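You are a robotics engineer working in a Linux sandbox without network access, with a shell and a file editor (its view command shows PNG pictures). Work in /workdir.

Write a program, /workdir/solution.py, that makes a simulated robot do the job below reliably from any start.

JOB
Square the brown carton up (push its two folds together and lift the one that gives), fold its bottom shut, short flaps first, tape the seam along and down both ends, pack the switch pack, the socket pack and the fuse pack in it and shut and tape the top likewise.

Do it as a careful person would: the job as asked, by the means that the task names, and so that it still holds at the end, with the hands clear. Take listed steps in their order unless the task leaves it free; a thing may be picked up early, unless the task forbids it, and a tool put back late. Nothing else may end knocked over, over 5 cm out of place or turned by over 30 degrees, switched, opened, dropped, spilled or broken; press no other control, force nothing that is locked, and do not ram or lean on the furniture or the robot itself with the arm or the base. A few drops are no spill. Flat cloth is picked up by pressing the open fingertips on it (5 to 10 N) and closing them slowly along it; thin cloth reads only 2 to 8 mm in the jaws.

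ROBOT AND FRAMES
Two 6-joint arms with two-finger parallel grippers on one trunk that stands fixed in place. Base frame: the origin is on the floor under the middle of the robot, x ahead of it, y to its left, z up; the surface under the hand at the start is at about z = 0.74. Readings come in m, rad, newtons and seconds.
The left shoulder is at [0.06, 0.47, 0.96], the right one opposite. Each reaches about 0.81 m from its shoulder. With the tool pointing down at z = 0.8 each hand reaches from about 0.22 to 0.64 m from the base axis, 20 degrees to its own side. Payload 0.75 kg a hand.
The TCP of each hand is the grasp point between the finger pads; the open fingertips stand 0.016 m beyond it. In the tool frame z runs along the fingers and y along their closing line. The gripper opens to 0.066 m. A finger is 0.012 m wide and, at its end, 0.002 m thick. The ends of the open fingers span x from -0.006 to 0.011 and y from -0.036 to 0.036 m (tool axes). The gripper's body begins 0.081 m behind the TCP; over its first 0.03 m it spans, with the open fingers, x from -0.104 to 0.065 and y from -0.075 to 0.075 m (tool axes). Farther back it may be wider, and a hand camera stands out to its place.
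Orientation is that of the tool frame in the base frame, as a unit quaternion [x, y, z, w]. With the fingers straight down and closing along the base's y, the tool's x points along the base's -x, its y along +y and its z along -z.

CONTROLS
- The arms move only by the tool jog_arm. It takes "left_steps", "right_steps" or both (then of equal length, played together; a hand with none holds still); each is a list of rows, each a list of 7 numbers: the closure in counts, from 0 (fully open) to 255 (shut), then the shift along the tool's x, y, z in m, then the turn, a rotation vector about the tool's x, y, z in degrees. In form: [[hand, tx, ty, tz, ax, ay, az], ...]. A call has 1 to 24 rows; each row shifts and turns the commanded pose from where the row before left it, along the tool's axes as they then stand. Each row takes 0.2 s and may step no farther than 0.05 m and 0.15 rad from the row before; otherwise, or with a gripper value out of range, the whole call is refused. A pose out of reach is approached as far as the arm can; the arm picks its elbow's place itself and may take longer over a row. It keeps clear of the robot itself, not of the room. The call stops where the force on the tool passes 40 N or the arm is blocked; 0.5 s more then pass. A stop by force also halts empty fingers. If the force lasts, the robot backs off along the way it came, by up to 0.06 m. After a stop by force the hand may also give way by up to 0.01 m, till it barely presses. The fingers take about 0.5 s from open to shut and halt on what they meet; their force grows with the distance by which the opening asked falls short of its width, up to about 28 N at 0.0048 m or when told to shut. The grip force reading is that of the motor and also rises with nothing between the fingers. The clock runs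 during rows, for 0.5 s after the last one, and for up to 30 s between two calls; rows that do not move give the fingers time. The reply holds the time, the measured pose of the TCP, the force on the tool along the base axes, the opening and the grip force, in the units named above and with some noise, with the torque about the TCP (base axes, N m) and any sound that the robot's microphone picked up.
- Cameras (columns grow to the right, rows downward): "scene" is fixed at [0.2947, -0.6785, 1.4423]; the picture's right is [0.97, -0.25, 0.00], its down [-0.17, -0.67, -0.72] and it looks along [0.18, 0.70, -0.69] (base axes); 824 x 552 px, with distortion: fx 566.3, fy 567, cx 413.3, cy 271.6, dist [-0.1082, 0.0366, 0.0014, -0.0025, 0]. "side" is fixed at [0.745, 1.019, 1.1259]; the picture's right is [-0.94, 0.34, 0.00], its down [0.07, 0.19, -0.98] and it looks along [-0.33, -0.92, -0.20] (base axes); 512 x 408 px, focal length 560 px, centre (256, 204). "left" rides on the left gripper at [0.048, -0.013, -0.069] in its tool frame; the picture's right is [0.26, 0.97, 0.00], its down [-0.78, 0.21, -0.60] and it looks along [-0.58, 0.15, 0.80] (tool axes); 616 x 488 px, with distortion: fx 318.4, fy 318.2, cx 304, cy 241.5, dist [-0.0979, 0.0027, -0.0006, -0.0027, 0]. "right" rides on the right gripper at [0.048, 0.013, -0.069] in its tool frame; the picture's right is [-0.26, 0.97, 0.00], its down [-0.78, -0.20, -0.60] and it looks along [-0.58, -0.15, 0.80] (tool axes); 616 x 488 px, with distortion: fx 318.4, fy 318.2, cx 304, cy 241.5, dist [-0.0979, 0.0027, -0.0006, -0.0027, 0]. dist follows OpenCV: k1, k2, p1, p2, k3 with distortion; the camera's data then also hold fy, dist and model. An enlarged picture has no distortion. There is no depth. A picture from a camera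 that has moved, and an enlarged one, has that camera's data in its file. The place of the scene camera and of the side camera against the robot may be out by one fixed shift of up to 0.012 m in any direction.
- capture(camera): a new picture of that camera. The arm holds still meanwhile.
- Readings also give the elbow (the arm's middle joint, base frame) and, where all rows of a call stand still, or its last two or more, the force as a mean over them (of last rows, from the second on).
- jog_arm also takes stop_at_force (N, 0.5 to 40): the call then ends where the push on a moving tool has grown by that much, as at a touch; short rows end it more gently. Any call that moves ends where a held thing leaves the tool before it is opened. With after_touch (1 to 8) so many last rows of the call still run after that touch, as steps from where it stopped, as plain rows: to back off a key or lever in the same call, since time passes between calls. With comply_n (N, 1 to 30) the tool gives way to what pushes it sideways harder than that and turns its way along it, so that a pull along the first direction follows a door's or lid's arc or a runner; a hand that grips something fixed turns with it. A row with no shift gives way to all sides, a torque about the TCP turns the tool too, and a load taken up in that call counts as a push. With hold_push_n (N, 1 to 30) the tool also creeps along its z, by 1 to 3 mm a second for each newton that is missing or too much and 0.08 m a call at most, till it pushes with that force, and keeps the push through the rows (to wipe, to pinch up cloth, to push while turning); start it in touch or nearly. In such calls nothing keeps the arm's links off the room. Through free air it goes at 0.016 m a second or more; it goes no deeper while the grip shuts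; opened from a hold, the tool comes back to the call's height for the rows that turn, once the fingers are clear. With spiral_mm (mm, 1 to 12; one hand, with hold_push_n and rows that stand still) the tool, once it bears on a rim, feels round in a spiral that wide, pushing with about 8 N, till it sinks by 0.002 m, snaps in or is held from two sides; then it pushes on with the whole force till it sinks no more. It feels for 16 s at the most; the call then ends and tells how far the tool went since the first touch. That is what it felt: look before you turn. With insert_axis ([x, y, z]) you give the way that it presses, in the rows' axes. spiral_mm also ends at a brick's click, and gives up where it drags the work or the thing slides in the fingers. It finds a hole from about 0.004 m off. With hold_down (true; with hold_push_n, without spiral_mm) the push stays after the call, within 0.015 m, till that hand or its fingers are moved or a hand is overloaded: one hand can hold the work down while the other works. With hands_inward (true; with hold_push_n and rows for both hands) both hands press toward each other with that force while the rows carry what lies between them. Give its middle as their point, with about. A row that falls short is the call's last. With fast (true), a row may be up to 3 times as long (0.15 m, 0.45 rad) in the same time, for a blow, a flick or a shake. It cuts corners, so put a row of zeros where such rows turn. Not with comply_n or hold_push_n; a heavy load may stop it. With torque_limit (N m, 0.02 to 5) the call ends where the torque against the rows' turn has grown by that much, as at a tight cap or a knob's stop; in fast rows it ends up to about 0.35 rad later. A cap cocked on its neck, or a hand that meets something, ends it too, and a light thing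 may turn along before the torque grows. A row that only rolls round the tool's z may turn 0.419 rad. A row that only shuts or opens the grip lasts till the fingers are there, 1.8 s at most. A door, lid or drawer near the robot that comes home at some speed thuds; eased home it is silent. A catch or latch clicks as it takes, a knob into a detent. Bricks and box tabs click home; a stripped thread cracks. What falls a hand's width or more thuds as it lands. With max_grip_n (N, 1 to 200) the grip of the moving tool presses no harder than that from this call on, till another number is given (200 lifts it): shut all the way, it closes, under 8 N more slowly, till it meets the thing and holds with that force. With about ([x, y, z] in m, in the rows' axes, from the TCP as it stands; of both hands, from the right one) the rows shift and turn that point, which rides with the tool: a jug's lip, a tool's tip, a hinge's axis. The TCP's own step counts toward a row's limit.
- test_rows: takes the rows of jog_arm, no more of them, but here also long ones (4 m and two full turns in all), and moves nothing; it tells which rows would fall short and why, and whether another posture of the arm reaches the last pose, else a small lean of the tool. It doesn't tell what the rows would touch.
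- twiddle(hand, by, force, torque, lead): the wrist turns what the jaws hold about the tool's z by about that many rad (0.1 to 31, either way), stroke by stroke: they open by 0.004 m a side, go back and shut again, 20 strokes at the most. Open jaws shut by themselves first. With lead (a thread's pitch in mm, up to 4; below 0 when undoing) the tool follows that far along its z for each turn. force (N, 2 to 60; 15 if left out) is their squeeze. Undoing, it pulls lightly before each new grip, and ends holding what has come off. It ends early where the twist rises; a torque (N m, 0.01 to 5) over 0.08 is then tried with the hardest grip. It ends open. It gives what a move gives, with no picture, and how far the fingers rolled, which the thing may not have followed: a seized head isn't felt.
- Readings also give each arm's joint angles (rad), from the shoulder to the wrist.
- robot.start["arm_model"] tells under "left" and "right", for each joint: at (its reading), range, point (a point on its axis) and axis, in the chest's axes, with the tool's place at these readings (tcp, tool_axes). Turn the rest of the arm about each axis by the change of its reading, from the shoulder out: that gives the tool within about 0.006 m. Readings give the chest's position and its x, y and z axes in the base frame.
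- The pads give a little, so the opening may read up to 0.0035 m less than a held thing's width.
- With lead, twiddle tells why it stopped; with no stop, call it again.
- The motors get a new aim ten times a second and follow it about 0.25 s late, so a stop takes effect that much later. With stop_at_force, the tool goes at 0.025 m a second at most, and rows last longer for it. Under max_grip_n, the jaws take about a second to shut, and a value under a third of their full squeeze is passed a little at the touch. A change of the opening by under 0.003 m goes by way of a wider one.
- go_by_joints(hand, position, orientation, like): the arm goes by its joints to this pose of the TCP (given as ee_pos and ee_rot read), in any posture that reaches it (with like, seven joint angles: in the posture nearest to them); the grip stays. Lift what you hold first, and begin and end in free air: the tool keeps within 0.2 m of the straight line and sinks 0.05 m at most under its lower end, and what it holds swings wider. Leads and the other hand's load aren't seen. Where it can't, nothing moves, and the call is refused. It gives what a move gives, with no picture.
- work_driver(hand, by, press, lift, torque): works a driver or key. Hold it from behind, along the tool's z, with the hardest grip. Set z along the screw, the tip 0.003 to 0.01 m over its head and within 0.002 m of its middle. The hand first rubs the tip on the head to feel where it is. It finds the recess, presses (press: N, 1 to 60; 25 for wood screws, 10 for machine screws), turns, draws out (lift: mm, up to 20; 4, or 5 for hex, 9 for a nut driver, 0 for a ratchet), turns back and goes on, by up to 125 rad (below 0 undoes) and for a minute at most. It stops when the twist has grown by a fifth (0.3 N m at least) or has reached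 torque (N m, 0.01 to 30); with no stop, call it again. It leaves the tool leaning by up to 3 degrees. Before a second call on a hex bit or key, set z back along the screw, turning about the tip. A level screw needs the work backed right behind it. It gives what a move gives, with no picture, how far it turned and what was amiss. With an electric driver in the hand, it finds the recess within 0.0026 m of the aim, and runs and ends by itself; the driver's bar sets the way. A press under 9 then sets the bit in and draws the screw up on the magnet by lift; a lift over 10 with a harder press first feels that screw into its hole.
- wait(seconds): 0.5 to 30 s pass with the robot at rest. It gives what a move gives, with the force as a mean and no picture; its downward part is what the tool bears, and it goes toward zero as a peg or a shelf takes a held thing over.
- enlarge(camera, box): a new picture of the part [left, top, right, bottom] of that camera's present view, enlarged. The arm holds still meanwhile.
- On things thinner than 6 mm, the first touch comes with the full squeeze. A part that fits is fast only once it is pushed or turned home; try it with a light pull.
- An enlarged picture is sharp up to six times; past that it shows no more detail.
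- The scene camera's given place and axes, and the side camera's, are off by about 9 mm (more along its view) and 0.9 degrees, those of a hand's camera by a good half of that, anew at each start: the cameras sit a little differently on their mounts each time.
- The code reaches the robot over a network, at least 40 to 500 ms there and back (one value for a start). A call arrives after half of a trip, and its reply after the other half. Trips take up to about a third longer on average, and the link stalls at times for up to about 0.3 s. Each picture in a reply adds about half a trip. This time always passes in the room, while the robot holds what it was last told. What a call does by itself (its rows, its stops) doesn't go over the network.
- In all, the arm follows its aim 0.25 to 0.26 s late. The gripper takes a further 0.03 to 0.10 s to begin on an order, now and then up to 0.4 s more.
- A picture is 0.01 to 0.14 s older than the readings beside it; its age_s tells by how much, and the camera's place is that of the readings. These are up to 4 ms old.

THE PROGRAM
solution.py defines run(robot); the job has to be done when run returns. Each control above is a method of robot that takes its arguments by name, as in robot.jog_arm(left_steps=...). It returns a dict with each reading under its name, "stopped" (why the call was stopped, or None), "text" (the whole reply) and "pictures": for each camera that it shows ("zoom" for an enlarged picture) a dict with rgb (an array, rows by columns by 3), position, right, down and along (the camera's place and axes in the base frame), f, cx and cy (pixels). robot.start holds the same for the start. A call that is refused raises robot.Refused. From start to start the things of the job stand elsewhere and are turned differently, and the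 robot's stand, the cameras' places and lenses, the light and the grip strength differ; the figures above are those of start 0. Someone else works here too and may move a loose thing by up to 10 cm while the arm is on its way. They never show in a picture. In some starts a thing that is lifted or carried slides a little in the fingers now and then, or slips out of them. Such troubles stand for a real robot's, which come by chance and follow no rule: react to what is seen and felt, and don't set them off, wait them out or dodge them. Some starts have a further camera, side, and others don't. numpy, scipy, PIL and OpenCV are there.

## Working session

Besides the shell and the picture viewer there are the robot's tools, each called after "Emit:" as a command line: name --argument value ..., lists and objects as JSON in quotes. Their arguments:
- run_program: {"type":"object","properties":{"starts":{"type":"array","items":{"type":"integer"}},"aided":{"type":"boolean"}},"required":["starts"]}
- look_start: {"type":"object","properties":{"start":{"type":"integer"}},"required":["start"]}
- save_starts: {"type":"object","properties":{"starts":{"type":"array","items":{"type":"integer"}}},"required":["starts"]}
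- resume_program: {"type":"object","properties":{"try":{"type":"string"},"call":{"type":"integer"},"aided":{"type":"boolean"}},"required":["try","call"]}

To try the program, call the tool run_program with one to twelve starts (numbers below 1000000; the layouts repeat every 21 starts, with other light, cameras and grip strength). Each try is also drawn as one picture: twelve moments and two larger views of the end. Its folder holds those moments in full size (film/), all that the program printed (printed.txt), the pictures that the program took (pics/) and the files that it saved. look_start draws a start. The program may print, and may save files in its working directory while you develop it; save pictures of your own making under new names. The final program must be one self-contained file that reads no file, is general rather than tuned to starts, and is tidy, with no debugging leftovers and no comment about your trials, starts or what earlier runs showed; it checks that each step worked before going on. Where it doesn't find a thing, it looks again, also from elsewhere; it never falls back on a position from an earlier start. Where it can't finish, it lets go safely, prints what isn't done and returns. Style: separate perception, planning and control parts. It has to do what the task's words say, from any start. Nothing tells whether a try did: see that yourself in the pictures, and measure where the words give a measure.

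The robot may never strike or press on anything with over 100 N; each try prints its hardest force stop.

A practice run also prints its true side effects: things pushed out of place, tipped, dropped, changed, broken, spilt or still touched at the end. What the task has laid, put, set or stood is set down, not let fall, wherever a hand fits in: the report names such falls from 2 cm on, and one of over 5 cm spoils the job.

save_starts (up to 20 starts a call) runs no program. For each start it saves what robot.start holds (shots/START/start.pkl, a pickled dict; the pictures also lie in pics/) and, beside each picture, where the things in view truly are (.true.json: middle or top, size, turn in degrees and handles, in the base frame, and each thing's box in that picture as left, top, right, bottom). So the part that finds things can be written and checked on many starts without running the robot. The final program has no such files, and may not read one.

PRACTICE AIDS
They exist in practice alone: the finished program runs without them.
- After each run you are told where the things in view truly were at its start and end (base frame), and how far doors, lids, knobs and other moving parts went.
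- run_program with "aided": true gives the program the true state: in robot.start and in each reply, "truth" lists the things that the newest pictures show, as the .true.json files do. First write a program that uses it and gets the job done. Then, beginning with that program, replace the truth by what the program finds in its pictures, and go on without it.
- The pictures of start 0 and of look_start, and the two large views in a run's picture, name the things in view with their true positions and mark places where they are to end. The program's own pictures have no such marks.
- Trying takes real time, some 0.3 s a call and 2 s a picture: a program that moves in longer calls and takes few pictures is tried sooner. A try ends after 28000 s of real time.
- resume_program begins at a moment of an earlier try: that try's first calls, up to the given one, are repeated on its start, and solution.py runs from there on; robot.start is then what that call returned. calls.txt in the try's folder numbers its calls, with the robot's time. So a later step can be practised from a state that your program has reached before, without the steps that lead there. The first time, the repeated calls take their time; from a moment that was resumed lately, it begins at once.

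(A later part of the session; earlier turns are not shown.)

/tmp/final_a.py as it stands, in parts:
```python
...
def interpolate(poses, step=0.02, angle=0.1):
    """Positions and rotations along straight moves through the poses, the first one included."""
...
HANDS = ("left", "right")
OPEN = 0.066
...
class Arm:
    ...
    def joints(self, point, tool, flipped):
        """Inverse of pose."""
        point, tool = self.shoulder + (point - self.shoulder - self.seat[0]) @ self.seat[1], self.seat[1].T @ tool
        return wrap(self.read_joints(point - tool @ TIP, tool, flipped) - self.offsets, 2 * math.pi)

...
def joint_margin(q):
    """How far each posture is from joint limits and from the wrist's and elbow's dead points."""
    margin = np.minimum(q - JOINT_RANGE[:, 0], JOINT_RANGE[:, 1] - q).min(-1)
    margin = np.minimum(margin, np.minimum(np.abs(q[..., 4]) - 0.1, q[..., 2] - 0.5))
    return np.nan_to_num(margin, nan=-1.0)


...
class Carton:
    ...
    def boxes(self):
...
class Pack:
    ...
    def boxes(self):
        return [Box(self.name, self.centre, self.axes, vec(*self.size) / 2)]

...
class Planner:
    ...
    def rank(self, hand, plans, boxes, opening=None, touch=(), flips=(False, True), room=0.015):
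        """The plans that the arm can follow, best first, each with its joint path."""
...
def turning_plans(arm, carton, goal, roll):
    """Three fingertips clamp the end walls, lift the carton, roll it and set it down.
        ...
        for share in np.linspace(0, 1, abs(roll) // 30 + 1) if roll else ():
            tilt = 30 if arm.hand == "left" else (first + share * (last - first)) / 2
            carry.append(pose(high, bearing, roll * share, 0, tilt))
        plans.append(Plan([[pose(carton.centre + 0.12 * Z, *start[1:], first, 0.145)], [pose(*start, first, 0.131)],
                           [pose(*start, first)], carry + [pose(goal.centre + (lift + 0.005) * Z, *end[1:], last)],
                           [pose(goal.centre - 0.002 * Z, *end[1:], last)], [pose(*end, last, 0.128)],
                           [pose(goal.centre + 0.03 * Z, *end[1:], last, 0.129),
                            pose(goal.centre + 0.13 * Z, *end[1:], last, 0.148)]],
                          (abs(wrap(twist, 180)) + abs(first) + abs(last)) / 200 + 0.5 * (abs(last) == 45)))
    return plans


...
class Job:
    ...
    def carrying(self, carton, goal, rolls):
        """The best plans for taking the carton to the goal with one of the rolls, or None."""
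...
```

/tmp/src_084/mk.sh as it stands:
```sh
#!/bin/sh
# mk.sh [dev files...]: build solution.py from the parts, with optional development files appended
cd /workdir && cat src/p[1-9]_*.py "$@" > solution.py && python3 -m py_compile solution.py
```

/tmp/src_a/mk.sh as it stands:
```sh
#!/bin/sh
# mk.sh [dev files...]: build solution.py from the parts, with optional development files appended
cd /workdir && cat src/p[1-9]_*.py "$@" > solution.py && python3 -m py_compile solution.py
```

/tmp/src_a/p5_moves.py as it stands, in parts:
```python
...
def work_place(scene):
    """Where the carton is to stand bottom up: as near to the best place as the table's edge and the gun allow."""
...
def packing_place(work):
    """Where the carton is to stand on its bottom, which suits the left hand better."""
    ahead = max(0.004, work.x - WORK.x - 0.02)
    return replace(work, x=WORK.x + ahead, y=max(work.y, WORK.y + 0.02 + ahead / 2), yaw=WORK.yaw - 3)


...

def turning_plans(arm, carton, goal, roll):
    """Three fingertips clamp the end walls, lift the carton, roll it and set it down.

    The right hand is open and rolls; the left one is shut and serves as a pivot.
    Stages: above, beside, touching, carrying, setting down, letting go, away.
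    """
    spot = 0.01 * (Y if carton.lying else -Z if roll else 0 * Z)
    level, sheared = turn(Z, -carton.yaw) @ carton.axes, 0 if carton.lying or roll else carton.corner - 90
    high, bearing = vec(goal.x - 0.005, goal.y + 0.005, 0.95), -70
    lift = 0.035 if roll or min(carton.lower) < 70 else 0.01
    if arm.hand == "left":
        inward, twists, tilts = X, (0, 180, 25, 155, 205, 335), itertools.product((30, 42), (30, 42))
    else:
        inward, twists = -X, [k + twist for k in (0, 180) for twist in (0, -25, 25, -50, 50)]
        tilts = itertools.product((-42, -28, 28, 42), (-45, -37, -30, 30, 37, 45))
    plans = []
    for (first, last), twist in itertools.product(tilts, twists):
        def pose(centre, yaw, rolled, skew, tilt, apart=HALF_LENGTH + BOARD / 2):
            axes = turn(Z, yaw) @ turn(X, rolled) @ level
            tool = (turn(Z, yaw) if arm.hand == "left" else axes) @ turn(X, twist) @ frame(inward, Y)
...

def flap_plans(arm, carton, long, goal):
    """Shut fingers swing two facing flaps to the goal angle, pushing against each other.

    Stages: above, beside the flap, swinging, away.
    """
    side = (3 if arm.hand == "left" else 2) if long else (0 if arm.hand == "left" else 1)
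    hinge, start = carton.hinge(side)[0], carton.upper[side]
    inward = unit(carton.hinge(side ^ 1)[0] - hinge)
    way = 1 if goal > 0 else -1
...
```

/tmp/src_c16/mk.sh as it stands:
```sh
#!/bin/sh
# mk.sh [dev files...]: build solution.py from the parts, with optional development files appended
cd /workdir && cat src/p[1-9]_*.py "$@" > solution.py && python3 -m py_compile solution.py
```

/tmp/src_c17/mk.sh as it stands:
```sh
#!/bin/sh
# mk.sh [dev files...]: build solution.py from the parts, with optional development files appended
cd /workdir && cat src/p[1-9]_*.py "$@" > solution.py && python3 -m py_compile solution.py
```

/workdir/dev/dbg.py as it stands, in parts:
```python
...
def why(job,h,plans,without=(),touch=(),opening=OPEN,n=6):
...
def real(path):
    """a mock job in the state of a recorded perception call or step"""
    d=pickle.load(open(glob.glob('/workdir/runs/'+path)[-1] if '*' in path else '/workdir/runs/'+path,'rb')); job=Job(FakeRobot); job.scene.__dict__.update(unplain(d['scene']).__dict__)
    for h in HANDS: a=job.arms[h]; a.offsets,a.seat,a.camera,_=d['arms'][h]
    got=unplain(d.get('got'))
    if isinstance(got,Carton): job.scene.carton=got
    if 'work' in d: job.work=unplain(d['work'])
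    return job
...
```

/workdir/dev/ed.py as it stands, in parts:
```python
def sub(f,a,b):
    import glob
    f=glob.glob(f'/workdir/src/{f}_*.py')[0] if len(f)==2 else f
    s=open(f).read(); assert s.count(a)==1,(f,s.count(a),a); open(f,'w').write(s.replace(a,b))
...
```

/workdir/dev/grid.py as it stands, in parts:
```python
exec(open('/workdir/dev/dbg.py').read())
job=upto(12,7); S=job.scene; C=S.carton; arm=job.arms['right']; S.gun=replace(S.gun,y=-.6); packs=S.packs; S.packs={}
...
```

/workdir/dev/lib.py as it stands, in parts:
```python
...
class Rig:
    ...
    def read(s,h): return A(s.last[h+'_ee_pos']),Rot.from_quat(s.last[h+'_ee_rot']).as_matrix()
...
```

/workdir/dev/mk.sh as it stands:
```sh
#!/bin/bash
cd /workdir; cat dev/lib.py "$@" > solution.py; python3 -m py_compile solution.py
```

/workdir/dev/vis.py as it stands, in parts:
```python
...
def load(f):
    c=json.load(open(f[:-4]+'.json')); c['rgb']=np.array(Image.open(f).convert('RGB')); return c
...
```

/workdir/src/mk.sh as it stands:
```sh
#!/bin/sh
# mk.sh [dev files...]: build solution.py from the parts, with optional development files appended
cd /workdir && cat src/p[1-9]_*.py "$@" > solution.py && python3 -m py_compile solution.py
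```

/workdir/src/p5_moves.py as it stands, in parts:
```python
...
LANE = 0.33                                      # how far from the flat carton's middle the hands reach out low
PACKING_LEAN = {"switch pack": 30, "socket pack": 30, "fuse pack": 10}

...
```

View /tmp/ends086.png

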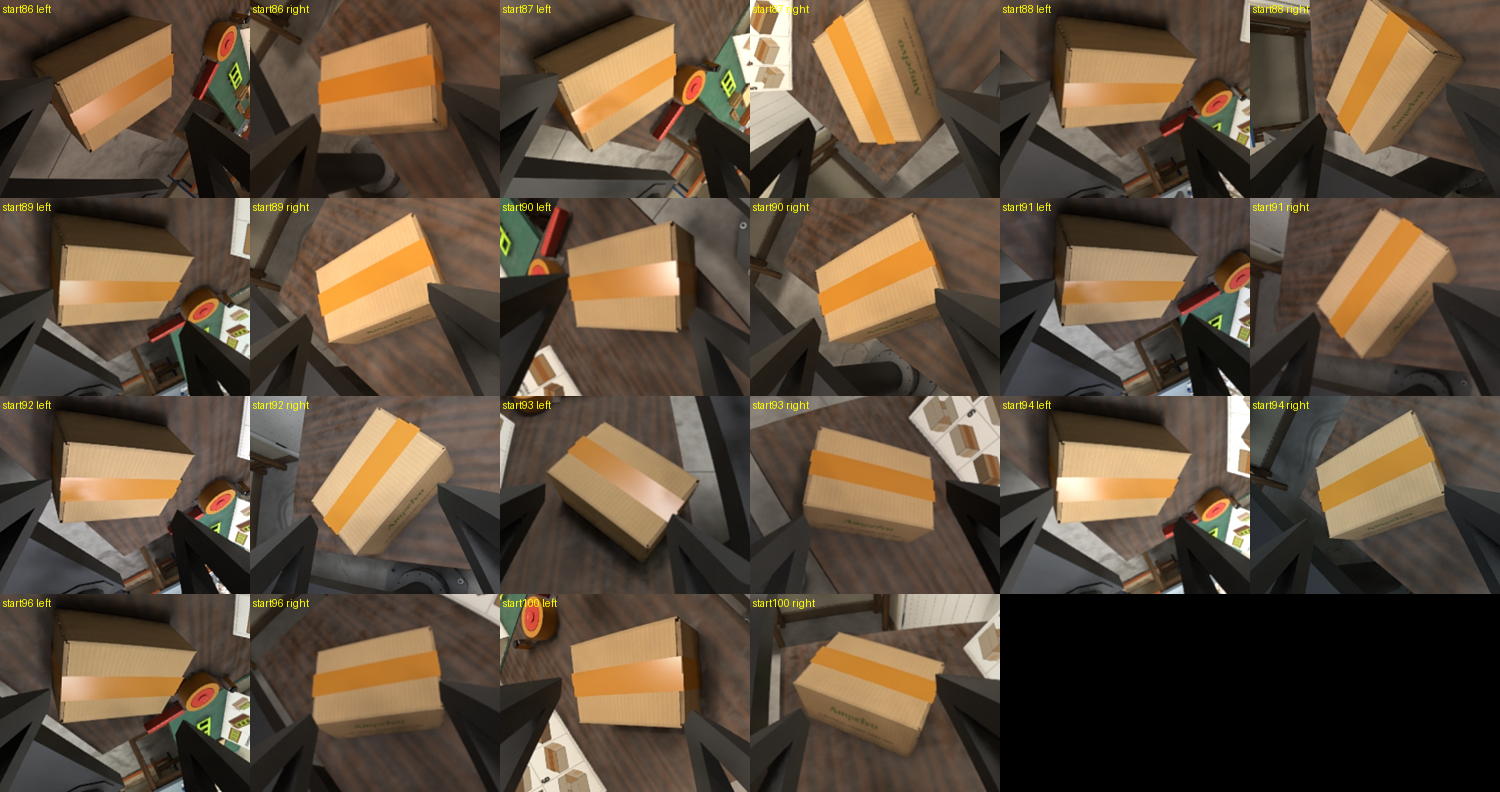

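```bash
cd /workdir; tail -12 runs/086_start95/calls.txt | cut -c1-90; dev/go.sh TRUST=True; cat > /tmp/r.py <<'P'
exec(open('/workdir/dev/dbg.py').read())
np.set_printoptions(precision=2,suppress=True,linewidth=200)
job=real('084_start74/state2.pkl'); S=job.scene
print([(p.name,round(p.x,3),round(p.y,3),round(p.yaw)) for p in S.packs.values()], job.work.x,job.work.y,job.work.yaw)
def test(tag):
    c=S.carton; goal=replace(job.work,upper=c.upper,lower=c.lower,corner=c.corner)
    print(tag,bool(job.carrying(c,goal,(-90,))))
    for h,o in zip(HANDS,(0,OPEN)):
        R=job.planner.rank(h,turning_plans(job.arms[h],c,goal,-90),S.boxes(('carton',)),o); print(h,len(R),[round(p.room,3) for p in R[:6]])
    return c,goal
test('74')
S.packs['switch pack']=replace(S.packs['switch pack'],x=.521,y=.243,yaw=180); S.packs['fuse pack']=replace(S.packs['fuse pack'],x=.64,y=.115,yaw=182); S.packs['socket pack']=replace(S.packs['socket pack'],x=.676,y=.199,yaw=5)
S.carton=replace(S.carton,x=.456,y=-.002,yaw=-87,corner=92)
c,goal=test('95')
for h,o in zip(HANDS,(0,OPEN)): why(job,h,turning_plans(job.arms[h],c,goal,-90),('carton',),(),o,3)
P
OMP_NUM_THREADS=1 python3 /tmp/r.py; src/mk.sh
```

```text
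105 251.5 s jog_arm
106 252.7 s jog_arm
107 253.9 s jog_arm
108 255.2 s jog_arm
109 264.0 s wait
110 267.8 s jog_arm
111 269.9 s jog_arm
112 273.1 s jog_arm
113 273.4 s capture
114 273.9 s capture
115 278.5 s jog_arm
116 281.0 s jog_arm
[('switch pack', np.float64(0.515), np.float64(0.235), 7), ('socket pack', np.float64(0.684), np.float64(0.196), 5), ('fuse pack', np.float64(0.647), np.float64(0.114), 2)] 0.44947378918039005 -0.09 -40.0
74 True
left 2 [np.float64(0.05), np.float64(0.067)]
right 22 [np.float64(0.049), np.float64(0.049), np.float64(0.056), np.float64(0.056), np.float64(0.034), np.float64(0.035)]
95 True
left 2 [np.float64(0.052), np.float64(0.068)]
right 22 [np.float64(0.049), np.float64(0.049), np.float64(0.056), np.float64(0.056), np.float64(0.03), np.float64(0.036)]
left m 0.02 (5, True, np.int64(38), 39) [ 1.06  0.09  2.06  0.93 -0.12 -0.38] gap 0.052 switch pack 8
left m 0.02 (17, True, np.int64(39), 40) [ 1.06  0.09  2.06  0.93 -0.12 -0.38] gap 0.068 switch pack 8
left m -0.06 (2, True, np.int64(17), 39) [ 0.86  0.24  1.99 -0.54 -0.17 -0.03] gap 0.042 switch pack 8
right m 0.25 (124, False, np.int64(43), 52) [0.19 0.97 1.02 1.2  1.43 0.14] gap 0.056 gun roll 43
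right m 0.25 (184, False, np.int64(43), 52) [0.19 0.97 1.02 1.2  1.43 0.14] gap 0.056 gun roll 43
right m 0.14 (177, True, np.int64(41), 54) [ 0.27  1.01  0.64 -2.21 -1.63  0.78] gap -0.028 gun handle 7
```

```bash
cd /workdir; dev/go.sh TRUST=True; cat > /tmp/r.py <<'P'
exec(open('/workdir/dev/dbg.py').read())
import inspect,re
np.set_printoptions(precision=2,suppress=True,linewidth=200)
src=open('/workdir/src/p5_moves.py').read(); f=src[src.index('def turning_plans'):src.index('def flap_plans')]
f=f.replace('(0, 180, 25, 155, 205, 335), itertools.product((30, 42), (30, 42))','TW, TI'); exec(f)
TW=[k+t for k in (0,180) for t in (0,-12,12,-25,25,-40,40)]; TI=list(itertools.product((22,30,42,50),(22,30,42,50)))
lab=list(itertools.product(TI,TW))
def scan(job,c,goal,roll):
    arm=job.arms['left']; out=[]
    for l,p in zip(lab,turning_plans(arm,c,goal,roll)):
        P,T=interpolate([x for s in p.stages for x in s])
        for fl in (False,True):
            q=arm.joints(P,T,fl); m=min(joint_margin(q).min(),.6-np.abs(np.diff(q,axis=0)).max())
            if m>0: out.append((round(float(m),2),l))
    out.sort(key=lambda o:-o[0]); old=[o for o in out if set(o[1][0])<={30,42} and o[1][1]%180 in (0,25,155)]
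    return old[:1],out[:4]
seen=set()
for run in sorted(glob.glob('runs/08[45]_*')):
    job=real(f'{run[5:]}/state2.pkl'); c=job.scene.carton; goal=replace(job.work,upper=c.upper,lower=c.lower,corner=c.corner)
    a=scan(job,c,goal,-90)
    job=real(f'{run[5:]}/state5.pkl'); c=job.scene.carton; b=scan(job,c,replace(packing_place(job.work),upper=c.lower,lower=c.upper),180)
    job=real(f'{run[5:]}/state11.pkl'); c=job.scene.carton; d=scan(job,c,replace(work_place(job.scene),upper=c.upper,lower=c.lower),0)
    print(run[-2:],'%.3f'%goal.x,*[(x[0][0][0] if x[0] and x[0][0][0]>.06 else x) for x in (a,b,d)])
P
time OMP_NUM_THREADS=1 python3 /tmp/r.py; src/mk.sh
```

```text
58 0.380 0.17 0.21 0.48
65 0.440 ([(0.04, ((30, 30), -25))], [(0.19, ((22, 22), 40)), (0.19, ((22, 30), 40)), (0.18, ((22, 22), -25)), (0.18, ((30, 22), -25))]) 0.17 0.47
66 0.380 0.16 0.17 0.51
67 0.380 0.17 0.19 0.47
68 0.380 0.17 0.2 0.48
69 0.380 0.17 0.2 0.48
70 0.380 0.17 0.21 0.48
71 0.380 0.16 0.15 0.47
72 0.380 0.18 0.22 0.49
73 0.380 0.14 0.2 0.49
74 0.449 ([(0.02, ((30, 30), -25))], [(0.31, ((22, 22), 140)), (0.31, ((22, 50), -40)), (0.31, ((30, 22), 140)), (0.31, ((30, 50), -40))]) 0.18 0.47
75 0.380 0.17 0.21 0.5
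76 0.380 0.13 0.17 0.48
77 0.382 0.17 0.15 0.49
78 0.380 0.17 0.16 0.48
79 0.380 0.17 0.16 0.5
80 0.380 0.14 0.21 0.5
81 0.380 0.16 0.19 0.47
82 0.380 0.17 0.15 0.47
83 0.380 0.18 0.18 0.48
84 0.380 0.17 0.17 0.48
85 0.380 0.17 0.17 0.5
real	0m32.468s
user	0m31.592s
sys	0m0.261s
```

```bash
cd /workdir; python3 - <<'P'
exec(open('dev/ed.py').read())
sub('p5','itertools.product((30, 42), (30, 42))','itertools.product((30, 42), (22, 30, 42))')
sub('p5','0.5 * (abs(last) == 45)))','0.5 * (abs(last) in (22, 45))))')
P
dev/go.sh TRUST=True; cat > /tmp/r.py <<'P'
exec(open('/workdir/dev/dbg.py').read())
def pick(job,c,goal,rolls):
    p=job.carrying(c,goal,rolls); l=p['left']; return '%s m%.2f r%.0f'%('NEW' if l.cost>.6 else 'old',joint_margin(l.path).min(),1e3*l.room)
for run in sorted(glob.glob('runs/08[45]_*'))[int(sys.argv[1])::2]:
    job=real(f'{run[5:]}/state2.pkl'); c=job.scene.carton; goal=replace(job.work,upper=c.upper,lower=c.lower,corner=c.corner)
    a=pick(job,c,goal,(-90,))
    if goal.x>.42: a+=str([pick(job,c,replace(goal,x=x),(-90,)) for x in (.43,.445,.46,.47)])
    job=real(f'{run[5:]}/state5.pkl'); c=job.scene.carton; b=pick(job,c,replace(packing_place(job.work),upper=c.lower,lower=c.upper),(180,-180))
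    job=real(f'{run[5:]}/state11.pkl'); c=job.scene.carton; d=pick(job,c,replace(work_place(job.scene),upper=c.upper,lower=c.lower),(0,))
    if 'NEW' in a+b+d: print(run[-2:],a,'|',b,'|',d)
P
(OMP_NUM_THREADS=1 python3 /tmp/r.py 0 & OMP_NUM_THREADS=1 python3 /tmp/r.py 1; wait); src/mk.sh; awk 'length>120 {print FILENAME": "FNR}' solution.py; diff solution.py /tmp/final_a.py
```

```text
1138c1138
<         inward, twists, tilts = X, (0, 180, 25, 155, 205, 335), itertools.product((30, 42), (22, 30, 42))
---
>         inward, twists, tilts = X, (0, 180, 25, 155, 205, 335), itertools.product((30, 42), (30, 42))
1164c1164
<                           (abs(wrap(twist, 180)) + abs(first) + abs(last)) / 200 + 0.5 * (abs(last) in (22, 45))))
---
>                           (abs(wrap(twist, 180)) + abs(first) + abs(last)) / 200 + 0.5 * (abs(last) == 45)))
Traceback (most recent call last):
  File "/tmp/r.py", line 8, in <module>
    job=real(f'{run[5:]}/state5.pkl'); c=job.scene.carton; b=pick(job,c,replace(packing_place(job.work),upper=c.lower,lower=c.upper),(180,-180))
                                                             ~~~~^^^^^^^^^^^^^^^^^^^^^^^^^^^^^^^^^^^^^^^^^^^^^^^^^^^^^^^^^^^^^^^^^^^^^^^^^^^^^^^
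  File "/tmp/r.py", line 3, in pick
    p=job.carrying(c,goal,rolls); l=p['left']; return '%s m%.2f r%.0f'%('NEW' if l.cost>.6 else 'old',joint_margin(l.path).min(),1e3*l.room)
                                    ~^^^^^^^^
TypeError: 'NoneType' object is not subscriptable
Traceback (most recent call last):
  File "/tmp/r.py", line 8, in <module>
    job=real(f'{run[5:]}/state5.pkl'); c=job.scene.carton; b=pick(job,c,replace(packing_place(job.work),upper=c.lower,lower=c.upper),(180,-180))
                                                             ~~~~^^^^^^^^^^^^^^^^^^^^^^^^^^^^^^^^^^^^^^^^^^^^^^^^^^^^^^^^^^^^^^^^^^^^^^^^^^^^^^^
  File "/tmp/r.py", line 3, in pick
    p=job.carrying(c,goal,rolls); l=p['left']; return '%s m%.2f r%.0f'%('NEW' if l.cost>.6 else 'old',joint_margin(l.path).min(),1e3*l.room)
                                    ~^^^^^^^^
TypeError: 'NoneType' object is not subscriptable
```

```bash
cd /workdir; dev/go.sh TRUST=True; python3 - <<'P'
s=open('/tmp/r.py').read().replace("p=job.carrying(c,goal,rolls); l=p['left'];","p=job.carrying(c,goal,rolls)\n    if not p: return 'none'\n    l=p['left'];").replace("if 'NEW' in a+b+d:","if 'NEW' in a+b+d or 'none' in a+b+d:")
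s+='''    if goal.x>.42:
        f=[x for x in sorted(glob.glob(run+'/see*_carton.pkl')) if int(x[-14:-11])>pickle.load(open(run+'/state5.pkl','rb'))['n']][0]
        w=real(f'{run[5:]}/state5.pkl').work; job=real(f[5:]); c=job.scene.carton; g=replace(packing_place(w),upper=c.lower,lower=c.upper)
        p=job.carrying(c,g,(180,-180)); print('  after straightening %.3f %.3f %.0f'%(c.x,c.y,c.yaw),[(h,round(float(joint_margin(x.path).min()),2),round(float(x.room),3)) for h,x in p.items()])
'''
open('/tmp/r.py','w').write(s)
P
(OMP_NUM_THREADS=1 python3 /tmp/r.py 0 & OMP_NUM_THREADS=1 python3 /tmp/r.py 1; wait); src/mk.sh
```

```text
65 NEW m0.20 r66['NEW m0.20 r56', 'NEW m0.20 r71', 'NEW m0.20 r78', 'NEW m0.20 r78'] | none | old m0.49 r4
  after straightening 0.419 -0.047 -44 [('left', 0.17, 0.029), ('right', 0.11, 0.038)]
74 NEW m0.25 r50['NEW m0.29 r50', 'NEW m0.26 r50', 'NEW m0.23 r50', 'NEW m0.22 r50'] | none | old m0.50 r6
  after straightening 0.428 -0.042 -43 [('left', 0.08, 0.046), ('right', 0.08, 0.038)]
```

```bash
cd /workdir; src/mk.sh; cp solution.py /tmp/final_b.py; grep -c "development shim\|pickle" solution.py; wc -l solution.py
```

```text
0
2748 solution.py
```

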